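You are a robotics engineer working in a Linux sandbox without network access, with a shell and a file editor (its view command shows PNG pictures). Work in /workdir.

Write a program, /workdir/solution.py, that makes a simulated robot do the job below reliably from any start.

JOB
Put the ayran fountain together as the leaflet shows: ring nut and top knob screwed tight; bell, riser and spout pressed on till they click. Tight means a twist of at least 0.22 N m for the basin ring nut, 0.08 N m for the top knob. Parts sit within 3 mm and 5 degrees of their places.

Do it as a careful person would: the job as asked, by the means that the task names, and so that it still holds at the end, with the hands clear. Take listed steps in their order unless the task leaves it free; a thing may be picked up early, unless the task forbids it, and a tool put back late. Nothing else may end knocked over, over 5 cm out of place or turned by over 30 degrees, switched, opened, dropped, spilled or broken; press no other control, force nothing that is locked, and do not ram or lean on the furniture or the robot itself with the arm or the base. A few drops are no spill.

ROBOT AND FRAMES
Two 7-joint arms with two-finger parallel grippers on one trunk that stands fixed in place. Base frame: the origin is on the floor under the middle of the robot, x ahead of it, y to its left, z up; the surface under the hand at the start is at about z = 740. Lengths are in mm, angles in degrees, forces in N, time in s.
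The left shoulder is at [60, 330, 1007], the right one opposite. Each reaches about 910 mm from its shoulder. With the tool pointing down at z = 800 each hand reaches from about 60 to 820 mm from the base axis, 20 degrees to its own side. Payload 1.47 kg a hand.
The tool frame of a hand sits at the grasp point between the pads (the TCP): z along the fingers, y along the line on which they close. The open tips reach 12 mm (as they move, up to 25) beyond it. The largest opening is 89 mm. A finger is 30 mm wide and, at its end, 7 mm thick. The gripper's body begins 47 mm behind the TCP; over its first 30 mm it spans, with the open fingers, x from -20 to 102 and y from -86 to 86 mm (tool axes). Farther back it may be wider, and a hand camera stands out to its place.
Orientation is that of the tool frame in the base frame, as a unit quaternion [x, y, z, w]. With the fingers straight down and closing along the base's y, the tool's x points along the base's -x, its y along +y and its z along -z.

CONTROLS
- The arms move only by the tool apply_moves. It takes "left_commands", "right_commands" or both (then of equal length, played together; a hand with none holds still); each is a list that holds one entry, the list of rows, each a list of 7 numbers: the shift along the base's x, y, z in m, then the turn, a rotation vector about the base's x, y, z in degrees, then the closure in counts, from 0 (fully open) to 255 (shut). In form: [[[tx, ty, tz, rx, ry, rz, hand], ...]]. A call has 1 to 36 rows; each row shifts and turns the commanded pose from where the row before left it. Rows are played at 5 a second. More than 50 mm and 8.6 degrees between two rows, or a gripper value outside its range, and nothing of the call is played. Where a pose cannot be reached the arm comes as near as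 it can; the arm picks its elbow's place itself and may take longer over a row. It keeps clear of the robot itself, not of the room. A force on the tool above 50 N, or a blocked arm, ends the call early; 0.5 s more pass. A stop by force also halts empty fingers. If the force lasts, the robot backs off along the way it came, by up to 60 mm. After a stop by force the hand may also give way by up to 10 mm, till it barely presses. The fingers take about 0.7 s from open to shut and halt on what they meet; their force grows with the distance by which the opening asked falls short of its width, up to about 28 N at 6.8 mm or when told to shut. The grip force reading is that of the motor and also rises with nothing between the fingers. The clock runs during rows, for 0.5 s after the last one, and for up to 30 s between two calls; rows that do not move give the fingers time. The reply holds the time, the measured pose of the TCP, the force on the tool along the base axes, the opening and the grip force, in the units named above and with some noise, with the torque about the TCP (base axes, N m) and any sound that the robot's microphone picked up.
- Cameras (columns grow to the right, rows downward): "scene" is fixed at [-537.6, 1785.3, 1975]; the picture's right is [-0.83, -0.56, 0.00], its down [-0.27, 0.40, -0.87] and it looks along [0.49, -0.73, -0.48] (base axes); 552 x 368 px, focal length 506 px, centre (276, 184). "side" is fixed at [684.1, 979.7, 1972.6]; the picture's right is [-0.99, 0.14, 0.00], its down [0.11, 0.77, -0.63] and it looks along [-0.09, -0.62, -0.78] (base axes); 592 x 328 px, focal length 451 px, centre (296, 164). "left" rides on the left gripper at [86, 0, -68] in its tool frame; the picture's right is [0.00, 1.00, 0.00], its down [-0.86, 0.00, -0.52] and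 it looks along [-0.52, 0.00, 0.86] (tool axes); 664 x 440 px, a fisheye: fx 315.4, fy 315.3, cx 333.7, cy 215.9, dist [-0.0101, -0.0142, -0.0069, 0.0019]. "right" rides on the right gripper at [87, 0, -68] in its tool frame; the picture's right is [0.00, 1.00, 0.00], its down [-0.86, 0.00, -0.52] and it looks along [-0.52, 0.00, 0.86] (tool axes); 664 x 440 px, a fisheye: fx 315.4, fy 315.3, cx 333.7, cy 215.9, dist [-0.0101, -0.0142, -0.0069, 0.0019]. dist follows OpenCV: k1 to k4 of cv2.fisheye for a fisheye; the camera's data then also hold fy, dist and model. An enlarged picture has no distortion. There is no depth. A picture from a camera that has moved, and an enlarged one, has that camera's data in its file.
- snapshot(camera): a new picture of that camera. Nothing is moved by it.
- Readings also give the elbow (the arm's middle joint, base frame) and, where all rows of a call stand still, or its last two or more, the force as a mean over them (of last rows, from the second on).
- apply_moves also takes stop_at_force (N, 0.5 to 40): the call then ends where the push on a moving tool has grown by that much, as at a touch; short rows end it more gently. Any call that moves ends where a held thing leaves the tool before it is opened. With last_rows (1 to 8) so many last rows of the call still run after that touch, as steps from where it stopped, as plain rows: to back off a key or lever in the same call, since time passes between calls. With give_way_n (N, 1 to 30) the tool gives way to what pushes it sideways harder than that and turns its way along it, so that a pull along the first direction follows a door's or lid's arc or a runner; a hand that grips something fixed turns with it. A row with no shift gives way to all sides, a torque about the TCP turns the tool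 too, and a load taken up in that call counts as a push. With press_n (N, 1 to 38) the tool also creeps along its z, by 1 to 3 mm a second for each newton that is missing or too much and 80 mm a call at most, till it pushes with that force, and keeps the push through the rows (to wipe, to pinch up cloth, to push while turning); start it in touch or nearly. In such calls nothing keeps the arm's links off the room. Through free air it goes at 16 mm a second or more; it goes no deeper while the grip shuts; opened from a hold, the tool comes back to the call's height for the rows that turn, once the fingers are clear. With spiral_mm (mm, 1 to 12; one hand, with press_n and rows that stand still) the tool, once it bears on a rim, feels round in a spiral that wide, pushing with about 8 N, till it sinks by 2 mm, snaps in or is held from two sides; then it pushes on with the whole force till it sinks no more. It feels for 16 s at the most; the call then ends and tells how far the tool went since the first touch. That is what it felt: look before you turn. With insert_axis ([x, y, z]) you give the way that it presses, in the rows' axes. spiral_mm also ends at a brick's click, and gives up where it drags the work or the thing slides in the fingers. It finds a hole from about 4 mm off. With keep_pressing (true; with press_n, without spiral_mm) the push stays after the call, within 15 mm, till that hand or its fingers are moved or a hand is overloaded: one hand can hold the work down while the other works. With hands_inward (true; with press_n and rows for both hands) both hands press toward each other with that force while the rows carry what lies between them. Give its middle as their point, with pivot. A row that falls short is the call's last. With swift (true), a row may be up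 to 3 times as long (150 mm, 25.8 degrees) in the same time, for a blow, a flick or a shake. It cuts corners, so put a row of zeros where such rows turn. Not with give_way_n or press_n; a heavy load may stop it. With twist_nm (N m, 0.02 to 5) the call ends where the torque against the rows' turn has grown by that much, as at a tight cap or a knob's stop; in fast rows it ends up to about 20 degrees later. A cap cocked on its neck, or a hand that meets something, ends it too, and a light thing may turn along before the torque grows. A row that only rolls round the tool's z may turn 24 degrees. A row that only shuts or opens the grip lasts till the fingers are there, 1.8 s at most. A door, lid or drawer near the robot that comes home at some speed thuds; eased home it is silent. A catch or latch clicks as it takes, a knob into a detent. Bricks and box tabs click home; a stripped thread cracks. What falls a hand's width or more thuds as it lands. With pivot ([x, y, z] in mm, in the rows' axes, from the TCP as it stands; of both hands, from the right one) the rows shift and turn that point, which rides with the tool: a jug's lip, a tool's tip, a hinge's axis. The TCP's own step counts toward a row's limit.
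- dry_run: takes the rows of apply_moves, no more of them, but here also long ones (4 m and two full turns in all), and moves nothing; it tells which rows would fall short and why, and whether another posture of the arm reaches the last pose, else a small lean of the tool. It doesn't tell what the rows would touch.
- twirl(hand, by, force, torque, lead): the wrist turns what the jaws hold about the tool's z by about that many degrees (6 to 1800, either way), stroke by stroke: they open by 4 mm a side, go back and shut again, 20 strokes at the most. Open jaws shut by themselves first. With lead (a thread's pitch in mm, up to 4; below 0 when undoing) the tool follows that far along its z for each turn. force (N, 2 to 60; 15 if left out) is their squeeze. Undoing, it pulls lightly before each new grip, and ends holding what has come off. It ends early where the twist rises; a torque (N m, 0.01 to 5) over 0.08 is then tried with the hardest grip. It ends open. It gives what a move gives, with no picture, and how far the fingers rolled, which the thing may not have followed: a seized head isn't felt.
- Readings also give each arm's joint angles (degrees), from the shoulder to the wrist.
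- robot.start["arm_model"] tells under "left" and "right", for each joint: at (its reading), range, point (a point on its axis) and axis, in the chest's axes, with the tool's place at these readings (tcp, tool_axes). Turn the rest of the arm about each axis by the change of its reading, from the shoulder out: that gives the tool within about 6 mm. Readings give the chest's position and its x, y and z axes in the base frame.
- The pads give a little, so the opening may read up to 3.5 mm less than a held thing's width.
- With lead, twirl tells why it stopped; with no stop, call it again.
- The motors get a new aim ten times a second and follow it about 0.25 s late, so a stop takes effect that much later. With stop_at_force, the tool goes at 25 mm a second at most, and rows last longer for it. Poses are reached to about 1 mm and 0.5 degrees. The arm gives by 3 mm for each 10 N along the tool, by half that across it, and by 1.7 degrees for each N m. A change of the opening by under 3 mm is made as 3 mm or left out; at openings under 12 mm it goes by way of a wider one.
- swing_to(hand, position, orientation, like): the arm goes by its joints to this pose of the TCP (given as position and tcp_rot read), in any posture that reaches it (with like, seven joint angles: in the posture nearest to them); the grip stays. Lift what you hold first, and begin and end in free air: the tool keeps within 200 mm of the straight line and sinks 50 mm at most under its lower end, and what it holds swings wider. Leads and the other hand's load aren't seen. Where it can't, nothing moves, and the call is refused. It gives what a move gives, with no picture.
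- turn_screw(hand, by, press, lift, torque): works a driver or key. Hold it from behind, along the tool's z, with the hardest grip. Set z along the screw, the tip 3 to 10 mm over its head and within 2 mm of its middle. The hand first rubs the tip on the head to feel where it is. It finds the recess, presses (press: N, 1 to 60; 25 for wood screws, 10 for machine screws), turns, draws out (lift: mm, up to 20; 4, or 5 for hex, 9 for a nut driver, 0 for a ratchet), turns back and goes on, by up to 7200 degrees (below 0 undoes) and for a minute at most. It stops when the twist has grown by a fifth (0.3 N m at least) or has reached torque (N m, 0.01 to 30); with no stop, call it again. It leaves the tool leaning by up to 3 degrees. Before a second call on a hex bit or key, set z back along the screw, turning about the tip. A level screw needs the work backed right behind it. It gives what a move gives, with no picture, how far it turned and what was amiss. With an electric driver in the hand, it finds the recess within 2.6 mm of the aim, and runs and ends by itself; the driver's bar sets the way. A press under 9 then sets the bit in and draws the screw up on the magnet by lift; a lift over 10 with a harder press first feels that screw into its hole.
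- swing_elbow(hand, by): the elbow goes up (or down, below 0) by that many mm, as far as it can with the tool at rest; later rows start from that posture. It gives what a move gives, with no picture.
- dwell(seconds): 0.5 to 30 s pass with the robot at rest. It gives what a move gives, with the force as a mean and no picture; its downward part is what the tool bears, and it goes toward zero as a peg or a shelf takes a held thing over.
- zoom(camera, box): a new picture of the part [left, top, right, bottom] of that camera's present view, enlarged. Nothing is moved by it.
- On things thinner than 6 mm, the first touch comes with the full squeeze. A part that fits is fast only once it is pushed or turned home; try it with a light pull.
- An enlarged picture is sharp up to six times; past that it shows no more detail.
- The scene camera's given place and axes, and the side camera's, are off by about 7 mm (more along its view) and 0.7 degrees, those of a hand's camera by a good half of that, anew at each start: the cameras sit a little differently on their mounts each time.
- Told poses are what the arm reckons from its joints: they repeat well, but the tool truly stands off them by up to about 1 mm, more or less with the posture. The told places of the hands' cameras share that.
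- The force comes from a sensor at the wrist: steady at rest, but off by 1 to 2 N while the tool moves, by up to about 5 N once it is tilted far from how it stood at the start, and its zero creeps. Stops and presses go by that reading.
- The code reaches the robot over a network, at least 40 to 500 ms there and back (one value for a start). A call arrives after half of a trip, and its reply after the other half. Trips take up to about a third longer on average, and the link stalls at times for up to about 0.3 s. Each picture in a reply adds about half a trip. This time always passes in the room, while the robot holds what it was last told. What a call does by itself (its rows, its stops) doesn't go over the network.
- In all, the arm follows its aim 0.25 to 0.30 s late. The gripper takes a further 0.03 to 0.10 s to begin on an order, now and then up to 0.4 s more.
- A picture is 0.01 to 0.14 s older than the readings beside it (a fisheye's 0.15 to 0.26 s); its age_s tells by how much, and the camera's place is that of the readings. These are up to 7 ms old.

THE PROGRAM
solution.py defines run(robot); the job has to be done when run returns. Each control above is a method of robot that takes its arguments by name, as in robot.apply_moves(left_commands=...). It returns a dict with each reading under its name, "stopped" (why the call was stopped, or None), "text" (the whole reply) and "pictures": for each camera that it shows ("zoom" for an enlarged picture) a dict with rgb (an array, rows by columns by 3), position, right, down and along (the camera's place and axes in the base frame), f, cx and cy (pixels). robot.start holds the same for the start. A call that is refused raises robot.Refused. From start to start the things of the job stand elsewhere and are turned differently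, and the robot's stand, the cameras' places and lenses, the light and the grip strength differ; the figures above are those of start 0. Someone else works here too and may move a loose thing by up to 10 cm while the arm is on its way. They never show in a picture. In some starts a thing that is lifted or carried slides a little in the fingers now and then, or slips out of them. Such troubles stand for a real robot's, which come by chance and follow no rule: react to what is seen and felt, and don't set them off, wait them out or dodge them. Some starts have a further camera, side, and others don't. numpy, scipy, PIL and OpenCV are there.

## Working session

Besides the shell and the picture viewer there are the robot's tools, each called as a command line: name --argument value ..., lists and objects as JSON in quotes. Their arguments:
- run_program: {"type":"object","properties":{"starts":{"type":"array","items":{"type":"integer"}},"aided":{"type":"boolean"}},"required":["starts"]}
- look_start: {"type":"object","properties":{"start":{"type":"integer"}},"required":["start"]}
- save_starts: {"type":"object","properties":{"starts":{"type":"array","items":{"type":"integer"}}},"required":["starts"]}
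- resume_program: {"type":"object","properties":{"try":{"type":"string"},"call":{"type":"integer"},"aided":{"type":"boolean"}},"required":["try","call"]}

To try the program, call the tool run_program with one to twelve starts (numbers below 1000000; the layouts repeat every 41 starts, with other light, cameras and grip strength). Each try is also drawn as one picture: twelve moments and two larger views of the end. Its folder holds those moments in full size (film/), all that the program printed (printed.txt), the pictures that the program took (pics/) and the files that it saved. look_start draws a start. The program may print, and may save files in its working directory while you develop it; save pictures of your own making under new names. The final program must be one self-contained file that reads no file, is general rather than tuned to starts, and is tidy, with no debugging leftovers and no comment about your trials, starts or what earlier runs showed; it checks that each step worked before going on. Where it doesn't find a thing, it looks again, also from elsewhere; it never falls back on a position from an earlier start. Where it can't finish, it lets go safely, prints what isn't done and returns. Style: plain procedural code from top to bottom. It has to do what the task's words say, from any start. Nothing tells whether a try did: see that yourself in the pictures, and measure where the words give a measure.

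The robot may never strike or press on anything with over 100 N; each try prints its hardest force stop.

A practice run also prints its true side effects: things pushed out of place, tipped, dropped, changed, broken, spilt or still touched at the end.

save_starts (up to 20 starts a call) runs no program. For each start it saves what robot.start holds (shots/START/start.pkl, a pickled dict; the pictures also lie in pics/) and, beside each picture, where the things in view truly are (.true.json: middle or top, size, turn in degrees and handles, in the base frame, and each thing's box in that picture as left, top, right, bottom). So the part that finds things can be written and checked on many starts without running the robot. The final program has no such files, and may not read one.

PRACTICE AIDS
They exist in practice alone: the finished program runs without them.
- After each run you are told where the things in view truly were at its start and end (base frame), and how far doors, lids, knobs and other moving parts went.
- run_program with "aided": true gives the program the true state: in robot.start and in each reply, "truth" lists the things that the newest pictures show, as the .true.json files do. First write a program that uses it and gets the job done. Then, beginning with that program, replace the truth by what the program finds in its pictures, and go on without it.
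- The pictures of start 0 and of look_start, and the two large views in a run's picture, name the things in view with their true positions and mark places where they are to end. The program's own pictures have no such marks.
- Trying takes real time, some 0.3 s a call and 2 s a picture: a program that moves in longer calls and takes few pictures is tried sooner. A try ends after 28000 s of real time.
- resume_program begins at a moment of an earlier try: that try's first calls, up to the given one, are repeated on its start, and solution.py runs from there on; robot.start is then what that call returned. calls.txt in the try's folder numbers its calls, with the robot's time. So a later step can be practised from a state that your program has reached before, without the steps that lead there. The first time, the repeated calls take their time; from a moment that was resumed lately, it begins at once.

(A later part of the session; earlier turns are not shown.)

```bash
cd /workdir; cat src/70_handle.py src/75_survey.py src/50_camera.py
```

```text
# ------------------------------------------------------------------ handling
def load_pose(hand):
    return tool(hand) @ job.held[hand].hold


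def grips_something(hand):
    return width(hand) > 1.2 and job.reading[hand + "_finger_force"] > 1.5


def check_load(hand):
    if hand in job.held and not grips_something(hand):
        raise Trouble("the %s slipped out of the fingers" % job.held.pop(hand).name)


def follow_route(hand, goal):
    reply = play(hand, rows_through(hand, route(hand, goal)), 2)
    check_load(hand)
    if reply["stopped"] or apart(tool(hand), goal) > 8:
        raise Trouble("the %s arm did not get there (%s)" % (hand, reply["stopped"]))


def swing_over(hand, x, y):
    """Rise, and swing to this spot on the hand's own side with the arm in its plain posture."""
    goal = rolled(hand, np.array([x, y * SIDE[hand], 1080.0]), -Z, 0)
    if apart(tool(hand), goal) < 20:
        return
    if tool(hand)[2, 3] < 1055:
        follow_route(hand, raised(hand, tool(hand), 1070))
    try:
        swing(hand, goal, elbow_up_joints(hand, goal))
    except job.robot.Refused:
        follow_route(hand, goal)


def travel(hand, goal):
    """Go to the goal; rows that led the elbow forward over the shoulder would wind the arm up."""
    if joints(hand)[1] < -5 or abs(joints(hand)[2]) > 45:
        swing_over(hand, 580, 330)
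    follow_route(hand, goal)


def park(hand):
    swing_over(hand, 300, 390)


def all_but(name):
    return [(thing, frame) for thing, frame in job.at.items() if thing not in (name, "leaflet")]


def turned_guesses(name, frame, turns):
    """The pose turned about the vertical through the thing's middle, where that makes a difference."""
    centre = pose(middle(name, frame))
    turns = turns if lies(frame) or "rods" in THINGS[name] else [0]
    return [centre @ turn(Z, degrees) @ inverse(centre) @ frame for degrees in turns]


def look_closely(hand, name):
    """Measure a thing that should be about where it was last seen."""
    frame = job.at[name]
    view = picture_of(hand, carry(frame, cloud(name)), 14, all_but(name))
    guesses = turned_guesses(name, frame, range(-15, 16, 5))
    score, found = locate(view, model_of(name), guesses, np.eye(3), 14, (3, 3, 0.7, 0, 0, 6))
    if score < SURE and "rests" in THINGS[name]:
        score, found = best_of([(score, found), scan(view, name, np.r_[middle(name, frame)[:2], TABLE], 14, 1)])
    if score < FAIR or nearest_rest(name, found) != nearest_rest(name, frame):
        raise Trouble("the %s is not as it was" % name)
    job.at[name] = shifted(found, Z * (frame[2, 3] - found[2, 3]))


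def look_in_hand(hand):
    """Measure how the part sits between the pads; tells whether it could be seen there."""
    name, hold = job.held[hand].name, job.held[hand].hold
    model, pads = model_of(name), tool(hand) @ pose(Z * (tip(width(hand)) - 8))
    if name == "gasket":
        hold = aimed(hold[:3, 3], hold[:3, 2], X)
        model = dict(model, squash=(1, width(hand) / THINGS[name]["grip"][0], 1))
    frame, axes = tool(hand) @ hold, tool(hand)[:3, :3]
    if name == "basin":
        model = dict(model, pivot=carry(inverse(frame), pads[:3, 3]))
    view = picture_of(hand, carry(frame, cloud(name)[np.hypot(*cloud(name).T[:2]) < 75]), 10)
    guesses = [pads @ turn(Y, degrees) @ inverse(pads) @ frame for degrees in SWIVELS]
    kept = locate(view, model, [frame], view["axes"], 0, (0.7, 0.7, 0.5, 2, 2, 2), 0.35)
    slid = locate(view, model, guesses, axes[:, [0, 2, 1]], 14, (3, 1.5, 0.5, 1.5, 3, 4), 0.7)
    score, found = slid if slid[0] > kept[0] + 0.06 else kept
    if score >= FAIR:
        job.held[hand].hold = inverse(tool(hand)) @ found
    return score >= FAIR


def squeeze(hand, name, thickness):
    """Shut the fingers on the part, gently on the rubber gasket, and tell whether they hold it properly."""
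    set_opening(hand, thickness - 7 if name == "gasket" else 0)
    play(hand, [], 3)
    return grips_something(hand) and -(7 if name == "gasket" else 4.5) < width(hand) - thickness < 2.5


def take_up(hand, name, frame, rest, opening):
    """Note that the hand holds the part, which can be set down as in the pose rest; the pads have centred it."""
    hold = inverse(tool(hand)) @ frame
    if name != "basin":
        hold = shifted(hold, -Y * carry(hold, Z * np.mean(THINGS[name].get("ends", (0, height(name)))[:2]))[1])
    job.held[hand] = SimpleNamespace(name=name, hold=hold, rest=rest, opening=opening)


def pick(hand, name, leaning):
    park(other(hand))
    planned = None
    for _ in range(4):
        grip = best_grip(hand, name, job.at[name], surroundings(job.at, [name]), leaning, planned)
        if not grip:
            raise Trouble("no room to take the %s" % name)
        set_opening(hand, grip.opening)
        if planned and apart(grip.pose, planned.pose) < 6 > angle(grip.pose[:3, 0], planned.pose[:3, 0]):
            break
        planned = grip
        travel(hand, raised(hand, backed(grip.pose, 60), 0))
        look_closely(hand, name)
    depth = 45 if name == "basin" else 28
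    line(hand, backed(grip.pose, depth), rest=2)
    settle(hand, backed(grip.pose, depth), 0.9)
    reply = line(hand, grip.pose, step=5, stop_at_force=6)
    reached = not reply["stopped"] or apart(tool(hand), grip.pose) < 2.5
    if not (reached and squeeze(hand, name, grip.thickness)):
        set_opening(hand, grip.opening)
        line(hand, backed(grip.pose, 60))
        raise Trouble("the fingers missed the %s" % name)
    frame = job.at.pop(name)
    take_up(hand, name, frame, grounded(name, frame) if leaning else righted(name, frame), grip.opening)


def lift(hand, rise):
    line(hand, shifted(tool(hand), Z * rise), step=10)
    check_load(hand)


def let_go(hand, frame):
    """Leave the part at this pose and draw the hand back."""
    load = job.held.pop(hand)
    job.at[load.name] = frame
    set_opening(hand, load.opening)
    line(hand, backed(tool(hand), 65), step=12, rest=2)


def set_down(hand):
    """Put the hand's load on a free spot of the table."""
    load, spot = job.held[hand], free_spot(hand)
    travel(hand, shifted(spot, 40 * Z) @ inverse(load.hold))
    seen = look_in_hand(hand)
    goal = spot @ inverse(load.hold)
    line(hand, shifted(goal, 30 * Z), step=10, rest=0)
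    line(hand, shifted(goal, -2 * Z), step=3, stop_at_force=7 if load.name == "basin" else 3)
    if seen and tool(hand)[2, 3] > goal[2, 3] + 6:
        job.blocked.append(spot[:3, 3])
        lift(hand, 50)
        raise Trouble("something lies where the %s was to go" % load.name)
    let_go(hand, settled(load.name, spot))


def easier_hand(name):
    frame, others = job.at[name], surroundings(job.at, [name])
    grips = filter(None, [best_grip(hand, name, frame, others, True) for hand in (BUILDER, HELPER)])
    return best_of([(-grip.cost - 20 * (grip.hand != taker(name, frame)), grip.hand) for grip in grips])[1] or BUILDER


def relocate(hand, name, leaning):
    pick(hand, name, leaning)
    lift(hand, 45)
    set_down(hand)


def slide_base():
    """Draw the base to the site by its post."""
    hand = easier_hand("base")
    pick(hand, "base", True)
    shift = (job.site - load_pose(hand))[:3, 3] * (1, 1, 0)
    line(hand, shifted(tool(hand), shift), step=6, rest=3)
    let_go(hand, pose((*load_pose(hand)[:2, 3], TABLE), job.site[:3, :3]))
    look_closely(hand, "base")
    if apart(job.at["base"], job.site) > 20:
        raise Trouble("the base did not slide all the way")
    job.site = job.at["base"]


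def reach_to(name):
    """The height on a part down to which the builder's tips go when they take it from the helper."""
    return max(THINGS[name]["grip"][1], THINGS[name]["share"]) + 2.2


def end_on(name, frame):
    """The builder's pose for taking the part from its top, the camera facing ahead."""
    across = frame[:3, 1] * np.sign(frame[0, 1]) if name == "spout" else X
    return aimed(carry(frame, Z * (reach_to(name) + tip(THINGS[name]["grip"][0]))), -frame[:3, 2], across)


def meeting_pose(name):
    """Where the helper holds the part out: low down, clear of everything and not over the basin."""
    hold, points = job.held[HELPER].hold, surroundings(job.at)
    options = []
    for spot in product((340, 400, 460, 520), range(-180, 181, 60), (850, 900, 960, 1020)):
        giving = aimed(spot, (0, 1, -1), np.sign(hold[0, 2]) * (Y + Z))
        taking = end_on(name, giving @ hold)
        limits = max(strain(hand, backed(frame, back))
                     for hand, frame in ((HELPER, giving), (BUILDER, taking)) for back in (0, 80))
        gap = min(room(HELPER, giving, 50, points, 70), room(BUILDER, taking, 50, points, 90))
        over_basin = np.linalg.norm(spot[:2] - job.at["base"][:2, 3]) < 150
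        options.append((-100 * limits ** 2 - 10 * max(0, 25 - gap) - 0.2 * spot[2] - 40 * over_basin, giving))
    return best_of(options)[1]


def hand_over(name):
    """Pass the part from the helper, which holds it from the side, to the builder."""
    opening = THINGS[name]["grip"][0] + 16
    travel(HELPER, meeting_pose(name))
    if not look_in_hand(HELPER):
        raise Trouble("the %s does not sit in the fingers as it should" % name)
    frame = load_pose(HELPER)
    set_opening(BUILDER, opening)
    travel(BUILDER, backed(end_on(name, frame), height(name) - reach_to(name) + 35))
    check_load(HELPER)
    view = picture_of(BUILDER, carry(frame, cloud(name)), 10)
    score, frame = locate(view, model_of(name), [frame], view["axes"], 7, (2, 2, 1, 1.5, 1.5, 1.5), 0.7)
    if score < FAIR:
        raise Trouble("the %s is not where the helper should hold it" % name)
    goal = end_on(name, frame)
    line(BUILDER, backed(goal, height(name) - reach_to(name) + 8), rest=2)
    line(BUILDER, backed(goal, 6), step=5, rest=2, stop_at_force=5)
    settle(BUILDER, backed(goal, 6), 0.7)
    line(BUILDER, goal, step=3, rest=2, stop_at_force=4)
    if apart(tool(BUILDER), goal) > 3 or not squeeze(BUILDER, name, THINGS[name]["grip"][0]):
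        set_opening(BUILDER, opening)
        line(BUILDER, backed(goal, 90))
        raise Trouble("the builder missed the %s" % name)
    del job.held[HELPER]
    take_up(BUILDER, name, frame, pose((*frame[:2, 3], TABLE)), opening)
    set_opening(HELPER, THINGS[name]["grip"][0] + 11)
    line(HELPER, backed(tool(HELPER), 70), step=12)
    check_load(BUILDER)
    park(HELPER)


def make_handy(name):
    """Move a part that is too far off or hemmed in to where it can be taken, and right it if it is upset."""
    for _ in range(2):
        if not (is_on(name) or is_handy(name, job.at[name])):
            relocate(easier_hand(name), name, True)
    if upset(name, job.at[name]):
        relocate(taker(name, job.at[name]), name, False)
        make_handy(name)


def fetch(name):
    """Get the part into the builder's fingers, along the tool's axis."""
    make_handy(name)
    if lies(job.at[name]):
        pick(HELPER, name, False)
        lift(HELPER, 45)
        hand_over(name)
        if name != "knob":
            return
        # Two hands leave each other too little of the knob, so it is stood up and taken anew.
        set_down(BUILDER)
    rise = THINGS[name]["entry"] + 25 if is_on(name) else 45
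    pick(BUILDER, name, False)
    lift(BUILDER, rise)


# ------------------------------------------------------------ finding things
def coloured(view, colour):
    """The pixels that may belong to a thing of this colour; grey things only show by their edges."""
    balanced = view["smooth"] / np.median(view["smooth"], axis=(0, 1))
    hue, saturation, value = cv2.split(cv2.cvtColor(balanced.astype(np.float32), cv2.COLOR_RGB2HSV))
    if colour in HUES:
        return (np.abs((hue - HUES[colour] + 180) % 360 - 180) < 8 + 15 * (colour == "green")) & (saturation > 0.2)
    pale = cv2.dilate(saturation, np.ones((7, 7))) < 0.25
    return pale & (value < 0.5 if colour == "black" else np.abs(edge_field(view, 1)) > 0.6)


def likely_spots(view, name, level, known):
    """Spots at this level where the picture shows most of the thing's colour, the known things aside."""
    mask = coloured(view, THINGS[name]["colour"]).astype(np.uint8)
    for thing, frame in known.items():
        hull = cv2.convexHull(np.clip(project(view, carry(frame, cloud(thing))), -9e3, 9e3).astype(np.int32))
        cv2.fillConvexPoly(mask, hull, 0)
        cv2.polylines(mask, [hull], True, 0, 7)
    spots = np.stack(np.meshgrid(np.arange(220, 980, 2.0), np.arange(-720, 720, 2.0), level), -1)[:, :, 0]
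    middles = spots + Z * min(height(name) / 2, 20)
    pixels = project(view, middles).astype(np.float32)
    found = cv2.remap(mask, pixels[..., 0], pixels[..., 1], cv2.INTER_NEAREST) > 0
    found[found] = ~hidden(view, middles[found])
    share, around = (cv2.GaussianBlur(found.astype(np.float32), (0, 0), blur)
                     for blur in (min(size(name), 60) / 4, size(name)))
    peaks = (share - around > 0.04) & (share == cv2.dilate(share, np.ones((21, 21))))
    return spots[peaks][np.argsort((around - share)[peaks])][:4]


def scan(view, name, spot, reach, cell):
    """The best fit of the thing near the spot, whichever way it may rest; what is hidden counts against it."""
    fold, step = THINGS[name].get("fold"), 180 * cell / max(size(name), 25)
    fits = []
    for rest in rests_of(name):
        span = 360 if 0 < rest[1] < 170 else 360 / fold if fold else step
        yaws = np.arange(-24, 24, step) if name == "leaflet" else np.arange(0, span, step)
        for sector in np.array_split(yaws, 1 + 5 * (span == 360 and cell == 1)):
            guesses = [resting(name, spot, yaw, rest) for yaw in sector]
            fits.append(locate(dict(view, hands=[]), model_of(name), guesses, np.eye(3), reach,
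                               (3, 3, 0.3, 0, 0, 6), cell))
    return best_of(fits)


def find(hand, wide, name, level, known):
    """Look for the thing in a wide picture, then in an enlarged one; returns (score, pose)."""
    if name == "leaflet":
        fits = [scan(wide, name, np.array([850, y, level]), 120, 4) for y in range(-300, 301, 150)]
    else:
        fits = [scan(wide, name, spot, 10 + 0.4 * size(name), 2) for spot in likely_spots(wide, name, level, known)]
    best = (0.0, None)
    for score, frame in sorted(fits, key=lambda fit: -fit[0]):
        if score < (0.15 if best[1] is None else 0.45) or best[0] > SURE + 0.05:
            break
        points = carry(frame, cloud(name))
        close = picture_of(hand, points[points[:, 2] < level + 130], 15)
        spot = np.r_[middle(name, frame)[:2], level]
        best = best_of([best, scan(close, name, spot, 12, 1.5 if name == "leaflet" else 1)])
    return best


def move_camera(hand, position, outward):
    """Bring the hand's camera here, looking down and by this slope toward the hand's own side."""
    park(other(hand))
    camera = aimed(position, (0, outward * SIDE[hand], -1), -SIDE[hand] * X)
    travel(hand, raised(hand, camera @ inverse(job.camera[hand]), 0))


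def move_fountain(position):
    shift = np.r_[position[:2] - job.at["base"][:2, 3], 0]
    for name in list(filter(is_on, job.at)):
        job.at[name] = shifted(job.at[name], shift)


def survey():
    """Find the fountain and all that lies about, from more places if something is missing."""
    anchor = "basin" if "basin" in job.built else "base"
    fountain = {name: frame for name, frame in job.at.items() if is_on(name)} or {"base": pose(TABLE * Z)}
    found = {name: (0.0, None) for name in SEARCH_ORDER if name == anchor or name not in fountain}
    for hand, x, y in LOOKOUTS:
        wanted = [name for name, (score, frame) in found.items() if score <= SURE or upset(name, frame)]
        if not wanted:
            break
        move_camera(hand, (x, y, 1160), 0.27)
        corners = [(x + dx, y + SIDE[hand] * dy, TABLE) for dx, dy in ((-350, 0), (380, 0), (0, -270), (0, 330))]
        wide = picture_of(hand, corners, 0)
        for name in wanted:
            known = {thing: frame for thing, (score, frame) in found.items() if score > SURE and thing != name}
            level = TABLE + THINGS[name]["seat"] if name == anchor else TABLE
            found[name] = best_of([found[name], find(hand, wide, name, level, known)])
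    if found[anchor][0] <= FAIR:
        raise Trouble("the %s is nowhere to be seen" % anchor)
    job.at = {name: frame for name, (score, frame) in found.items() if score > FAIR} | fountain
    move_fountain(found[anchor][1][:3, 3])
    if job.zone is None:
        places = np.array([frame[:2, 3] for frame in job.at.values()])
        job.zone = np.array([places.min(0) - 40, places.max(0) + 40])


# ---------------------------------------------------------- the hand cameras
def told_camera(picture):
    axes = np.c_[picture["right"], picture["down"], picture["along"]]
    return pose(picture["position"], Rotation.from_matrix(axes).as_matrix())


def picture_of(hand, points, margin, screens=()):
    """An enlarged picture that covers the points (base frame) and a margin round them, ready for fitting."""
    lens = job.lens[hand]
    local = carry(inverse(tool(hand) @ job.camera[hand]), points)
    off_axis = np.hypot(local[:, :1], local[:, 1:2]) + 1e-9
    pixels = (lens["cx"], lens["cy"]) + lens["f"] * np.arctan2(off_axis, local[:, 2:]) * local[:, :2] / off_axis
    size = lens["rgb"].shape[1::-1]
    border = lens["f"] * margin / np.linalg.norm(local, axis=1, keepdims=True)
    low = np.clip((pixels - border).min(0), 0, np.subtract(size, 40))
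    high = np.clip((pixels + border).max(0), low + 40, size)
    picture = call("zoom", camera=hand, box=[int(v) for v in (*low, *high)])["pictures"]["zoom"]
    camera = tool(hand) @ job.camera[hand]
    rgb = np.ascontiguousarray(picture["rgb"], np.uint8)
    hands = [(tool(h), hand_boxes(width(h))[:-1 if h == hand else None]) for h in (BUILDER, HELPER)]
    return dict(rgb=rgb, smooth=cv2.GaussianBlur(rgb.astype(np.float32), (0, 0), 1.2), fields={},
                eye=camera[:3, 3], axes=camera[:3, :3], f=picture["f"], hands=hands,
                centre=np.array([picture["cx"], picture["cy"]]) - 0.5, screens=list(screens))


def calibrate(hand):
    """Measure how the camera sits on the hand, from the outline of the open fingers."""
    edges = [(np.multiply(a, (1, side, 1)), np.multiply(b, (1, side, 1)), 0)
             for a, b in FINGER_EDGES for side in (-1, 1)]
    fingers = dict(profile=[], rods=edges, solid=None, pivot=np.zeros(3))
    job.camera[hand] = job.told_mount[hand]
    view = picture_of(hand, carry(tool(hand), [(20, y, z) for y, z in ((-75, -30), (75, -30), (0, 15), (0, -55))]), 0)
    view["hands"] = []
    guesses = [shifted(tool(hand), depth * view["axes"][:, 2]) for depth in np.arange(-20, 20.1, 1.25)]
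    score, seen = locate(view, fingers, guesses, view["axes"], 9, (3, 3, 3, 0.7, 0.7, 0.7), 0.7)
    job.camera[hand] = inverse(seen) @ tool(hand) @ job.told_mount[hand]
    return score


def begin(robot):
    job.robot, job.reading = robot, robot.start
    job.models, job.lens, job.told_mount, job.camera, job.shoulder = {}, {}, {}, {}, {}
    job.clouds, job.at, job.held, job.built = {}, {}, {}, ["base"]
    job.closure, job.zone, job.blocked, job.loose = {BUILDER: 0, HELPER: 0}, None, [], 0
    for hand in (BUILDER, HELPER):
        job.shoulder[hand] = np.add(robot.start["chest position"], robot.start["arm_model"][hand]["point"][0])
        job.lens[hand] = robot.start["pictures"][hand]
        job.camera[hand] = job.told_mount[hand] = inverse(tool(hand)) @ told_camera(job.lens[hand])
```

```bash
cd /workdir; cat src/60_plan.py; cat tools/dev.py; cat /tmp/r.py; ls -d runs/* 2>/dev/null | tail -5; ls
```

```text
# ------------------------------------------------------------------ planning
def cloud(name):
    """Points all over a thing's surface, in its own frame."""
    if name in job.clouds:
        return job.clouds[name]
    if name == "leaflet":
        sheet = [y * Y + w * UP_THE_SHEET for y in np.linspace(-210, 210, 43) for w in np.linspace(0, 300, 31)]
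        prop = [(x, y, z) for y in (-210, 210) for x in range(10, 191, 10) for z in range(0, min(265, 2 * x), 10)]
        points = [sheet, prop]
    else:
        corners = np.array(THINGS[name]["profile"], float)
        gap = np.clip(corners[:, 0].max() / 12, 3, 7)
        points = []
        for a, b in zip(corners, np.roll(corners, -1, 0)):
            for r, z in np.linspace(a, b, int(np.linalg.norm(b - a) / gap) + 1, endpoint=False):
                around = np.linspace(0, 2 * np.pi, 4 * int(1.5 * r / gap + 1), endpoint=False)
                points.append(np.c_[r * np.cos(around), r * np.sin(around), z + 0 * around])
        for a, b, radius in rods_of(name):
            for centre in np.linspace(a, b, int(np.linalg.norm(b - a) / gap) + 2):
                points.append(centre + radius * np.vstack([np.eye(3), -np.eye(3)]) if radius else [centre])
    job.clouds[name] = np.vstack(points)
    return job.clouds[name]


def size(name):
    """The radius of the ball that holds the thing."""
    return np.linalg.norm(cloud(name) - Z * height(name) / 2, axis=1).max()


def grounded(name, frame):
    return shifted(frame, Z * (TABLE - carry(frame, cloud(name))[:, 2].min()))


def tipped(name, frame, tilt):
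    """The pose of a part that has been tipped to this tilt about its lowest point."""
    points = carry(frame, cloud(name))
    foot = pose(points[points[:, 2].argmin()]) @ turn(Z, heading(frame[:3, 2]))
    return grounded(name, foot @ turn(Y, tilt - angle(frame[:3, 2], Z)) @ inverse(foot) @ frame)


def righted(name, frame):
    """The pose in which an upset part is let go, so that it settles nearer to upright."""
    return tipped(name, frame, nearest_rest(name, frame)[3])


def settled(name, frame):
    """Where a part that is let go at this pose comes to rest."""
    return tipped(name, frame, nearest_rest(name, frame)[1])


def surroundings(things, without=()):
    return np.vstack([(0, 0, 0)] + [carry(frame, cloud(name)) for name, frame in things.items() if name not in without])


def seat(name, base):
    return shifted(base, Z * THINGS[name]["seat"])


def is_on(name):
    """Whether the thing was last seen on the fountain's axis."""
    return name in job.at and np.linalg.norm((job.at[name] - job.at["base"])[:2, 3]) < 8


def gap_to_boxes(frame, boxes, points):
    """The least distance, up to 30 mm, from the points to boxes that are given in the frame."""
    local = carry(inverse(frame), points)
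    local = local[((local > boxes[:, 0].min(0) - 30) & (local < boxes[:, 1].max(0) + 30)).all(1)][:, None]
    outside = np.maximum(np.maximum(boxes[:, 0] - local, local - boxes[:, 1]), 0)
    return np.sqrt((outside ** 2).sum(2).min(initial=900))


def lowest(frame, boxes):
    return frame[2, 3] + (boxes * frame[2, :3]).min(1).sum(1).min()


def room(hand, frame, opening, points, sweep=0.0):
    """The gap between the points and the arm, which comes to this pose along the tool's z."""
    boxes = hand_boxes(opening)
    boxes[:, 0, 2] -= sweep
    wrist, _, forearm, _ = posture(hand, frame[:3, 3], frame[:3, 2])
    arm = min(np.linalg.norm(points - wrist + back * forearm, axis=1).min() for back in (0, 90)) - 70
    return min(gap_to_boxes(frame, boxes, points), arm)


def backed(frame, distance):
    return frame @ pose(-distance * Z)


def cover(grip, stretch, end):
    """How much of the line through these points lies between the pads."""
    local = carry(inverse(grip), stretch)
    return np.linalg.norm(stretch[-1] - stretch[0]) * np.mean((np.abs(local[:, 0]) < 14) & (local[:, 2] < end - 0.8))


def pinches(name, frame, leaning):
    """Tool poses that take the thing across its axis, as (pose, thickness, length that the pads cover)."""
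    thickness, low, high = THINGS[name]["grip"]
    end = tip(thickness)
    if name == "basin":
        rim = aimed((87, 0, 25), (-0.38, 0, -0.925), Y)
        return [(backed(frame @ turn(Z, yaw) @ rim @ turn(Z, flip), end), thickness, 20)
                for yaw in range(0, 360, 10) for flip in (0, 180)]
    pitches = range(-50, 51, 10) if leaning else (0,)
    if lies(frame):
        yaws, floor = heading(frame[:3, 2]) + np.array([0, 180]), TABLE + 2.5
        rolls, slides = ((0, -10, 10, -18, 18, -26, 26), range(-24, 25, 4)) if leaning else ((0,), (0,))
        low, high = (low, high) if leaning else (THINGS[name]["share"] - 30, THINGS[name]["share"])
    else:
        yaws = heading(frame[:3, 1]) + np.arange(0, 360, 180 if name == "spout" else 15)
        floor = frame[2, 3] + low + (1.6 if leaning else 2.2)
        rolls, slides = (0,), (0, -5, 5, -9, 9, -11.5, 11.5) if leaning else (0,)
    stretch = carry(frame, np.outer(np.linspace(low, high, 24), Z))
    fingers = hand_boxes(thickness + 10)
    fingers[:, 1, 2] += end - tip(thickness + 10)
    results = []
    for yaw, roll, pitch in product(yaws, rolls, pitches):
        tilted = pose(stretch.mean(0)) @ turn(Z, yaw) @ turn(X, roll) @ turn(Y, 180 + pitch)
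        for slide in slides:
            grip = tilted @ pose(slide * X)
            grip = backed(grip, (lowest(grip, fingers[[0, 1, 4, 5]]) - floor) / grip[2, 2])
            covered = cover(grip, stretch, end)
            if covered >= 3.5:
                results.append((grip, thickness, covered - 0.1 * abs(slide)))
    return results


def end_pinches(name, frame):
    """Tool poses that take a lying part along its axis, which lets the hand lean far over."""
    low, high, clear = THINGS[name]["ends"]
    return [(backed(frame @ turn(Z, lean) @ aimed((-clear, 0, (low + high) / 2), X, side * Y) @ pose(slide * X),
                    tip(high - low)), high - low, 3)
            for lean in range(-50, 51, 10) for side in (-1, 1) for slide in (0, -8, 8)]


def righting_pinches(name, frame, leaning):
    """Tool poses that take an upset part; unless they are to lean freely, they can set it down righted too."""
    thickness, *ends = THINGS[name]["purchase"]
    stretch, end = carry(frame, np.linspace(*ends, 24)), tip(thickness)
    moves = np.array([np.eye(4)] + [righted(name, frame) @ inverse(frame)] * (not leaning))
    boxes = hand_boxes(thickness + 10)
    boxes[:, 1, 2] += end - tip(thickness + 10)
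    results = []
    for flip, pitch, slide in product((0, 180), range(-55, 56, 5), range(-12, 13, 4)):
        grip = pose(stretch.mean(0)) @ turn(Z, heading(frame[:3, 2]) + flip) @ turn(Y, 180 + pitch) @ pose(slide * X)
        if angle((moves @ grip)[:, :3, 2], -Z).max() < 56:
            depths = [(TABLE + 2.5 - lowest(held, boxes)) / held[2, 2] for held in moves @ grip]
            grip = backed(grip, -min(14 - end, *depths))
            covered = cover(grip, stretch, end)
            if covered >= 3.5:
                results.append((grip, thickness, covered - 0.1 * abs(slide)))
    return results


def best_grip(hand, name, frame, others, leaning, near=None):
    """The easiest way for the hand to take the thing from among the other points, or None."""
    if upset(name, frame):
        options = righting_pinches(name, frame, leaning)
    else:
        options = pinches(name, frame, leaning) + (end_pinches(name, frame) if leaning and lies(frame) else [])
    grips = np.array([grip for grip, _, _ in options]).reshape(-1, 4, 4)
    strains = np.maximum(strain(hand, grips), strain(hand, shifted(grips, 60 * Z)))
    costs = (angle(grips[:, :3, 2], -Z) + 25 * strains ** 2 + 0.03 * np.abs(roll_of(hand, grips))
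             - 3 * np.minimum([covered for _, _, covered in options], 10))
    if near:
        costs += 0.3 * angle(grips[:, :3, 0], near.pose[:3, 0])
    own = carry(frame, cloud(name))
    others = others[np.linalg.norm(others - frame[:3, 3], axis=1) < 600]
    best = None
    for k in np.argsort(costs):
        grip, thickness, _ = options[k]
        if best and costs[k] >= best.cost:
            break
        if strains[k] >= 1 or name != "basin" and gap_to_boxes(grip, hand_boxes(thickness + 4), own) < 0.8:
            continue
        for spare, cost in ((20, 0), (14, 1), (9, 6)):
            boxes = hand_boxes(thickness + spare)
            gap = min(room(hand, grip, thickness + spare, others, 70),
                      room(hand, shifted(grip, 50 * Z), thickness, others))
            cost += costs[k] + 3 * max(0, 12 - gap)
            fits = gap >= 3 and lowest(grip, boxes) > TABLE + 1 and gap_to_boxes(grip, boxes, own) > 0.8
            if fits and (not best or cost < best.cost):
                best = SimpleNamespace(hand=hand, cost=cost, pose=grip, thickness=thickness, opening=thickness + spare)
    return best


def taker(name, frame):
    """The hand that takes a part that rests like this: the nearer one rights it, the helper turns it."""
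    return BUILDER if not lies(frame) or upset(name, frame) and frame[1, 3] > 0 else HELPER


def at_turn_of(name):
    """All that will be in the way when it is this part's turn, or till then."""
    things = {**job.at, **{earlier: seat(earlier, job.site) for earlier in ["base"] + ORDER[:ORDER.index(name)]}}
    track = [carry(frame, cloud("base")) for frame in np.linspace(job.at["base"], job.site, 4)]
    return np.vstack([surroundings(things, [name]), *track[:3 * (apart(job.at["base"], job.site) > 10)]])


def is_handy(name, frame):
    """Whether a part that rests like this can be taken for its next step when its turn comes."""
    others = at_turn_of(name)
    free = cKDTree(others).query(carry(frame, cloud(name)))[0].min() > 3
    return free and best_grip(taker(name, frame), name, frame, others, False)


def free_spot(hand):
    """Where the hand should set down its load."""
    name, rest, opening = job.held[hand].name, job.held[hand].rest, job.held[hand].opening
    points = np.vstack([surroundings(job.at), at_turn_of(name), *job.blocked])
    spots = np.array(list(product(*(np.arange(low, high, 20) for low, high in job.zone.T))))
    centre = middle(name, rest) * (1, 1, 0)
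    margin = cKDTree(points[:, :2]).query(spots)[0] - np.linalg.norm((carry(rest, cloud(name)) - centre)[:, :2], axis=1).max()
    spots, margin = spots[margin > 12], margin[margin > 12]
    frames = np.array([pose((*spot, 0)) @ turn(Z, yaw) @ pose(-centre) @ rest
                       for spot in spots for yaw in range(0, 360, 30)])
    grips = frames @ inverse(job.held[hand].hold)
    strains = np.maximum(strain(hand, grips), strain(hand, shifted(grips, 50 * Z)))
    inside = np.abs(spots[:, None] - job.zone).min((1, 2))
    fall = inverse(rest) @ settled(name, rest)
    first = taker(name, rest @ fall)
    for next_hand in (first, hand):
        distance = np.linalg.norm(spots - job.shoulder[next_hand][:2], axis=1)
        costs = 40 * strains ** 2 + 0.03 * np.abs(roll_of(hand, grips)) + np.repeat(
            0.06 * np.linalg.norm(spots - centre[:2], axis=1) + 0.6 * np.maximum(0, 60 - margin)
            + 0.4 * np.maximum(0, np.abs(distance - 480) - 130) + 0.1 * np.maximum(0, 100 - inside), 12)
        for k in np.argsort(costs + 1e3 * (strains >= 0.9))[:150]:
            if strains[k] < 0.9 and room(hand, grips[k], opening, points, 70) > 8 and (
                    is_handy(name, frames[k] @ fall) if next_hand == first
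                    else best_grip(hand, name, frames[k] @ fall, points, False)):
                return frames[k]
    return rest


def choose_site():
    """Where to build: on the spot if the builder reaches it, or else where the base is most easily slid."""
    base = job.at["base"]
    stretch = base[:2, 3] - job.shoulder[BUILDER][:2]
    if np.linalg.norm(stretch) < 650 or "basin" in job.built:
        return base
    shifts = grid(X, Y, 300, 15)
    shifts = shifts[np.abs(np.linalg.norm(stretch + shifts[:, :2], axis=1) - 520) < 100]
    tracks = base[:2, 3] + shifts[:, None, :2] * np.linspace(0.1, 1, 10)[:, None]
    costs = 0.1 * np.linalg.norm(shifts, axis=1)
    for name in set(job.at) - set(job.built):
        gaps = cKDTree(carry(job.at[name], cloud(name))[:, :2]).query(tracks)[0]
        costs += (gaps.min(1) < 92) * {"stand": 1000, "leaflet": 1000, "basin": 40}.get(name, 8)
        costs += (gaps[:, -1] < 115) * 8
    return shifted(base, shifts[costs.argmin()])


def raised(hand, frame, level):
    """The pose lifted to the level, and drawn toward the shoulder as far as the arm needs."""
    frame = shifted(frame, Z * max(0, level - frame[2, 3]))
    while posture(hand, frame[:3, 3], frame[:3, 2])[1] > 638:
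        frame = shifted(frame, 5 * unit((job.shoulder[hand] - frame[:3, 3]) * (1, 1, 0)))
    return frame


def route(hand, goal):
    """Poses that bring the hand and its load to the goal, well over all that lies about."""
    points = surroundings(job.at)
    tree, start, opening = cKDTree(points), tool(hand), width(hand)
    load = carry(job.held[hand].hold, cloud(job.held[hand].name)) if hand in job.held else np.zeros((1, 3))
    load = load[::len(load) // 400 + 1]
    far = np.linalg.norm(goal[:2, 3] - start[:2, 3]) > 40
    best = (-np.inf, None)
    for level in TABLE + np.array([0, 120, 160, 200, 250, 300, 360]):
        frames, roll = [start], present_roll(hand)
        for stop in (raised(hand, start, level), raised(hand, goal, level), goal):
            if not np.allclose(stop, frames[-1], atol=0.01):
                frames += glide(hand, frames[-1], stop, roll)
                roll = roll_of(hand, stop)
        gaps = [min(room(hand, frame, opening, points),
                    tree.query(carry(frame, load), distance_upper_bound=30)[0].min()) for frame in frames]
        across = [frame for frame in frames
                  if min(np.linalg.norm(frame[:2, 3] - end[:2, 3]) for end in (start, goal)) > 15]
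        over = min([min(lowest(frame, hand_boxes(opening)), carry(frame, load)[:, 2].min()) for frame in across],
                   default=np.inf) - TABLE
        worth = min(20, min(gaps) + 20 - min(20, gaps[0], gaps[-1])) - max(0, 72 - over) * far
        if worth > best[0] + 1:
            best = (worth, frames[1:], min(gaps))
        if worth > 19:
            break
    if best[2] < 1 < min(gaps[0], gaps[-1]):
        raise Trouble("no clear way for the %s arm" % hand)
    return best[1]




# ---- dev harness
import pickle, os, sys, time
NAMES={"base":"fountain base","gasket":"basin gasket","basin":"copper basin","ring nut":"basin ring nut","impeller":"pump impeller","bell":"pump bell","riser":"riser tube","dish":"foam dish","spout":"twin spout","knob":"top knob","stand":"tube stand","leaflet":"leaflet"}
DEV=SimpleNamespace(n=0,truth={},pic=0,log=None,verbose=True,keep=False)
def log(*a):
    if DEV.log is None: DEV.log=open('log.txt','w')
    print(*a,file=DEV.log,flush=True)
def eat(r):
    tr=r.get('truth')
    if isinstance(tr,dict): tr=tr.get('things',tr)
    for t in tr or []: DEV.truth[t['name']]=t
_call=call
def call(control,**a):
    r=_call(control,**a); DEV.n+=1; eat(r)
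    if control not in('zoom','snapshot'):
        h=a.get('hand') or ('left' if 'left_commands' in a else 'right')
        opts={k:v for k,v in a.items() if not k.endswith('commands') and k not in('hand','orientation','like','insert_axis')}
        if 'position' in opts: opts={'to':[round(x,1) for x in opts['position']]}
        extra=[l for l in r['text'].split('\n') if not l.startswith(('left_','right_','chest','time','left joints allow','right joints allow')) and l.strip()]
        if h+'_position' in r:
            log(DEV.n,'t%.0f'%r['time'],control[:5],h[0],opts or '',len(a[h+'_commands'][0]) if control=='apply_moves' else '',r[h+'_position'],'F',r[h+'_wrist_force'],'T',r[h+'_ft_torque'],'w',r[h+'_gripper_width'],'g',r[h+'_finger_force'],'J',[round(x) for x in r[h+'_joint angles']],'E',[round(x) for x in r[h+'_elbow']],'|',' / '.join(extra).replace('the force on the tool changed by as much as was asked','TOUCH').replace("; the commanded pose now lies on the row's line, as far along as the tool got",'').replace('; the commanded pose is now the measured one',''))
        else: log(DEV.n,control,r['text'])
    return r
def overlay(view,model,frame,tag):
    im=view['rgb'].copy()
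    try:
        p,_=outline(view,model,frame)
        for u,v in project(view,p): cv2.circle(im,(int(u*16),int(v*16)),20,(0,255,255),-1,cv2.LINE_AA,4)
    except Exception as e: log('overlay',e)
    cv2.putText(im,tag,(5,650),0,.7,(255,0,255),2)
    cv2.imwrite('o_%03d_%d.jpg'%(DEV.n,DEV.pic),im[...,::-1]); DEV.pic+=1
_locate=locate
def locate(view,model,guesses,*a,**k):
    s,f=_locate(view,model,guesses,*a,**k)
    name=[n for n,m in job.models.items() if m['solid'] is model['solid']]; who=sys._getframe(1).f_code.co_name
    if DEV.verbose and f is not None and (who!='scan' or sys._getframe(2).f_code.co_name=='find' and a[-1]<2):
        g=guesses[0] if who=='look_in_hand' else guesses[len(guesses)//2]
        ax=tool(sys._getframe(1).f_locals['hand'])[:3,:3] if who=='look_in_hand' else np.eye(3)
        log(DEV.n,'FIT',who,name,'%.2f'%s,'at',f[:3,3].round(1),'moved',((f[:3,3]-g[:3,3])@ax).round(1),(turn_between(g,f)@ax).round(1))
        pickle.dump(dict(view={k:v for k,v in view.items() if k not in('smooth','fields','rgb')},png=cv2.imencode('.png',view['rgb'])[1],name=name,who=who,found=f,guess=g,score=s),open('v_%03d_%d.pkl'%(DEV.n,DEV.pic),'wb')) if DEV.keep else 0
        overlay(view,model,f,'%d %s %s %.2f'%(DEV.n,who,name,s))
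    return s,f
def checkpoint(tag):
    log('== checkpoint',tag,'call',DEV.n)
    pickle.dump(({k:v for k,v in job.__dict__.items() if k!='robot'},DEV.n,DEV.truth),open('cp_%s.pkl'%tag.replace(' ','_'),'wb'))
def restore(robot,path):
    import glob; path=glob.glob('/workdir/runs/'+path)[0]
    d,DEV.n,DEV.truth=pickle.load(open(path,'rb')); job.__dict__.update(d); job.robot=robot; job.__dict__.setdefault("loose",0); job.models={}; job.clouds={}
    log('restored',path,DEV.n,job.reading['time'],robot.start.get('time'))
def seed_truth(robot,riser_heading):
    eat(robot.start)
    for n,tn in NAMES.items():
        if tn not in DEV.truth: continue
        t=DEV.truth[tn]; c=np.array(t['centre'],float)
        if n=='leaflet':
            F=pose([*c[:2],TABLE])@turn(Z,t['yaw']+90); job.at[n]=F@pose(-94*X); continue
        yaw={'spout':t['yaw']-90,'riser':riser_heading}.get(n,t['yaw'])
        job.at[n]=resting(n,np.r_[c[:2],TABLE],yaw,rests_of(n)[int(t['tilt']>45)])
def true_of(n):
    eat(job.robot.snapshot(camera='scene')); DEV.n+=1
    t=DEV.truth[NAMES[n]]; log('TRUE',n,t['centre'],'yaw',t['yaw'],'tilt',t['tilt'],t['foot_top_z'])
def compare():
    for n,F in job.at.items():
        t=DEV.truth.get(NAMES[n])
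        if t and n!='leaflet':
            log('CMP',n,'err',(middle(n,F)-t['centre']).round(1),'lies' if lies(F) else '','yaw %.0f'%heading(F[:3,2] if lies(F) else F[:3,0]),'true',t['yaw'])
        else: log('CMP',n,F[:3,3].round(0),'yaw %.1f'%heading(F[:3,0]), t and (t['centre'],t['yaw']))
def _wrap(fname):
    f=globals()[fname]
    def g(*a,**k):
        log('>>',fname,*[x for x in a if isinstance(x,(str,bool))],'call',DEV.n)
        if fname in('mount','survey','lay_out'): checkpoint(fname+'_'+''.join(x for x in a if isinstance(x,str))+'_%d'%DEV.n)
        try: r=f(*a,**k)
        except Exception as e:
            if not getattr(e,'seen',0): e.seen=1; log('!!',fname,type(e).__name__,e)
            raise
        if fname=='survey': compare()
        if fname=='lay_out': log('SITE',job.site[:3,3].round(0),'yaw %.0f'%heading(job.at['base'][:3,0]))
        if fname=='look_at_shaft': log('SHAFT yaw %.1f'%heading(job.at['base'][:3,0]))
        if fname=='lower': log('ABOVE %.1f'%above(a[1]))
        return r
    globals()[fname]=g
for _n in 'survey lay_out mount relocate slide_base hand_over set_down pick free_hands look_at_shaft lower set_on check_seat screw_knob snap_back'.split(): _wrap(_n)
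DEV.keep=True
class TimeUp(BaseException): pass
_call2=call
def call(control,**a):
    if job.reading['time']>DEV.cap: raise TimeUp()
    return _call2(control,**a)
DEV.cap=2100
_run=run
def run(robot):
    try: _run(robot)
    except TimeUp: print('DEV TIME CAP',job.built)
_fa=felt_axis
def felt_axis(p,idle):
    q=_fa(p,idle); log('FELT J7 %.0f'%joints(BUILDER)[6],'push',(side_push()-idle).round(1)[:2],'tool',(tool(BUILDER)[:3,3]-p).round(1)[:2],'g',job.reading['left_finger_force'],'w',width(BUILDER),'Tz',job.reading['left_ft_torque'][2],'->',q.round(2)[:2]); return q
def run(robot):
    restore(robot,'048_start8/cp_mount_gasket_214.pkl'); job.reading=robot.start; DEV.n=220; DEV.cap=1e9; job.closure={BUILDER:48,HELPER:0}; job.held={}
    line(BUILDER,backed(tool(BUILDER),60))
    for n in ORDER[:3]: mount(n)
    true_of('ring nut'); eat(robot.snapshot(camera='left')); log(DEV.truth['basin ring nut'])
runs/047_start5
runs/047_start8
runs/048_start8
runs/049_start8
runs/050_start8
pics
runs
shots
solution.py
src
start0
tools
```

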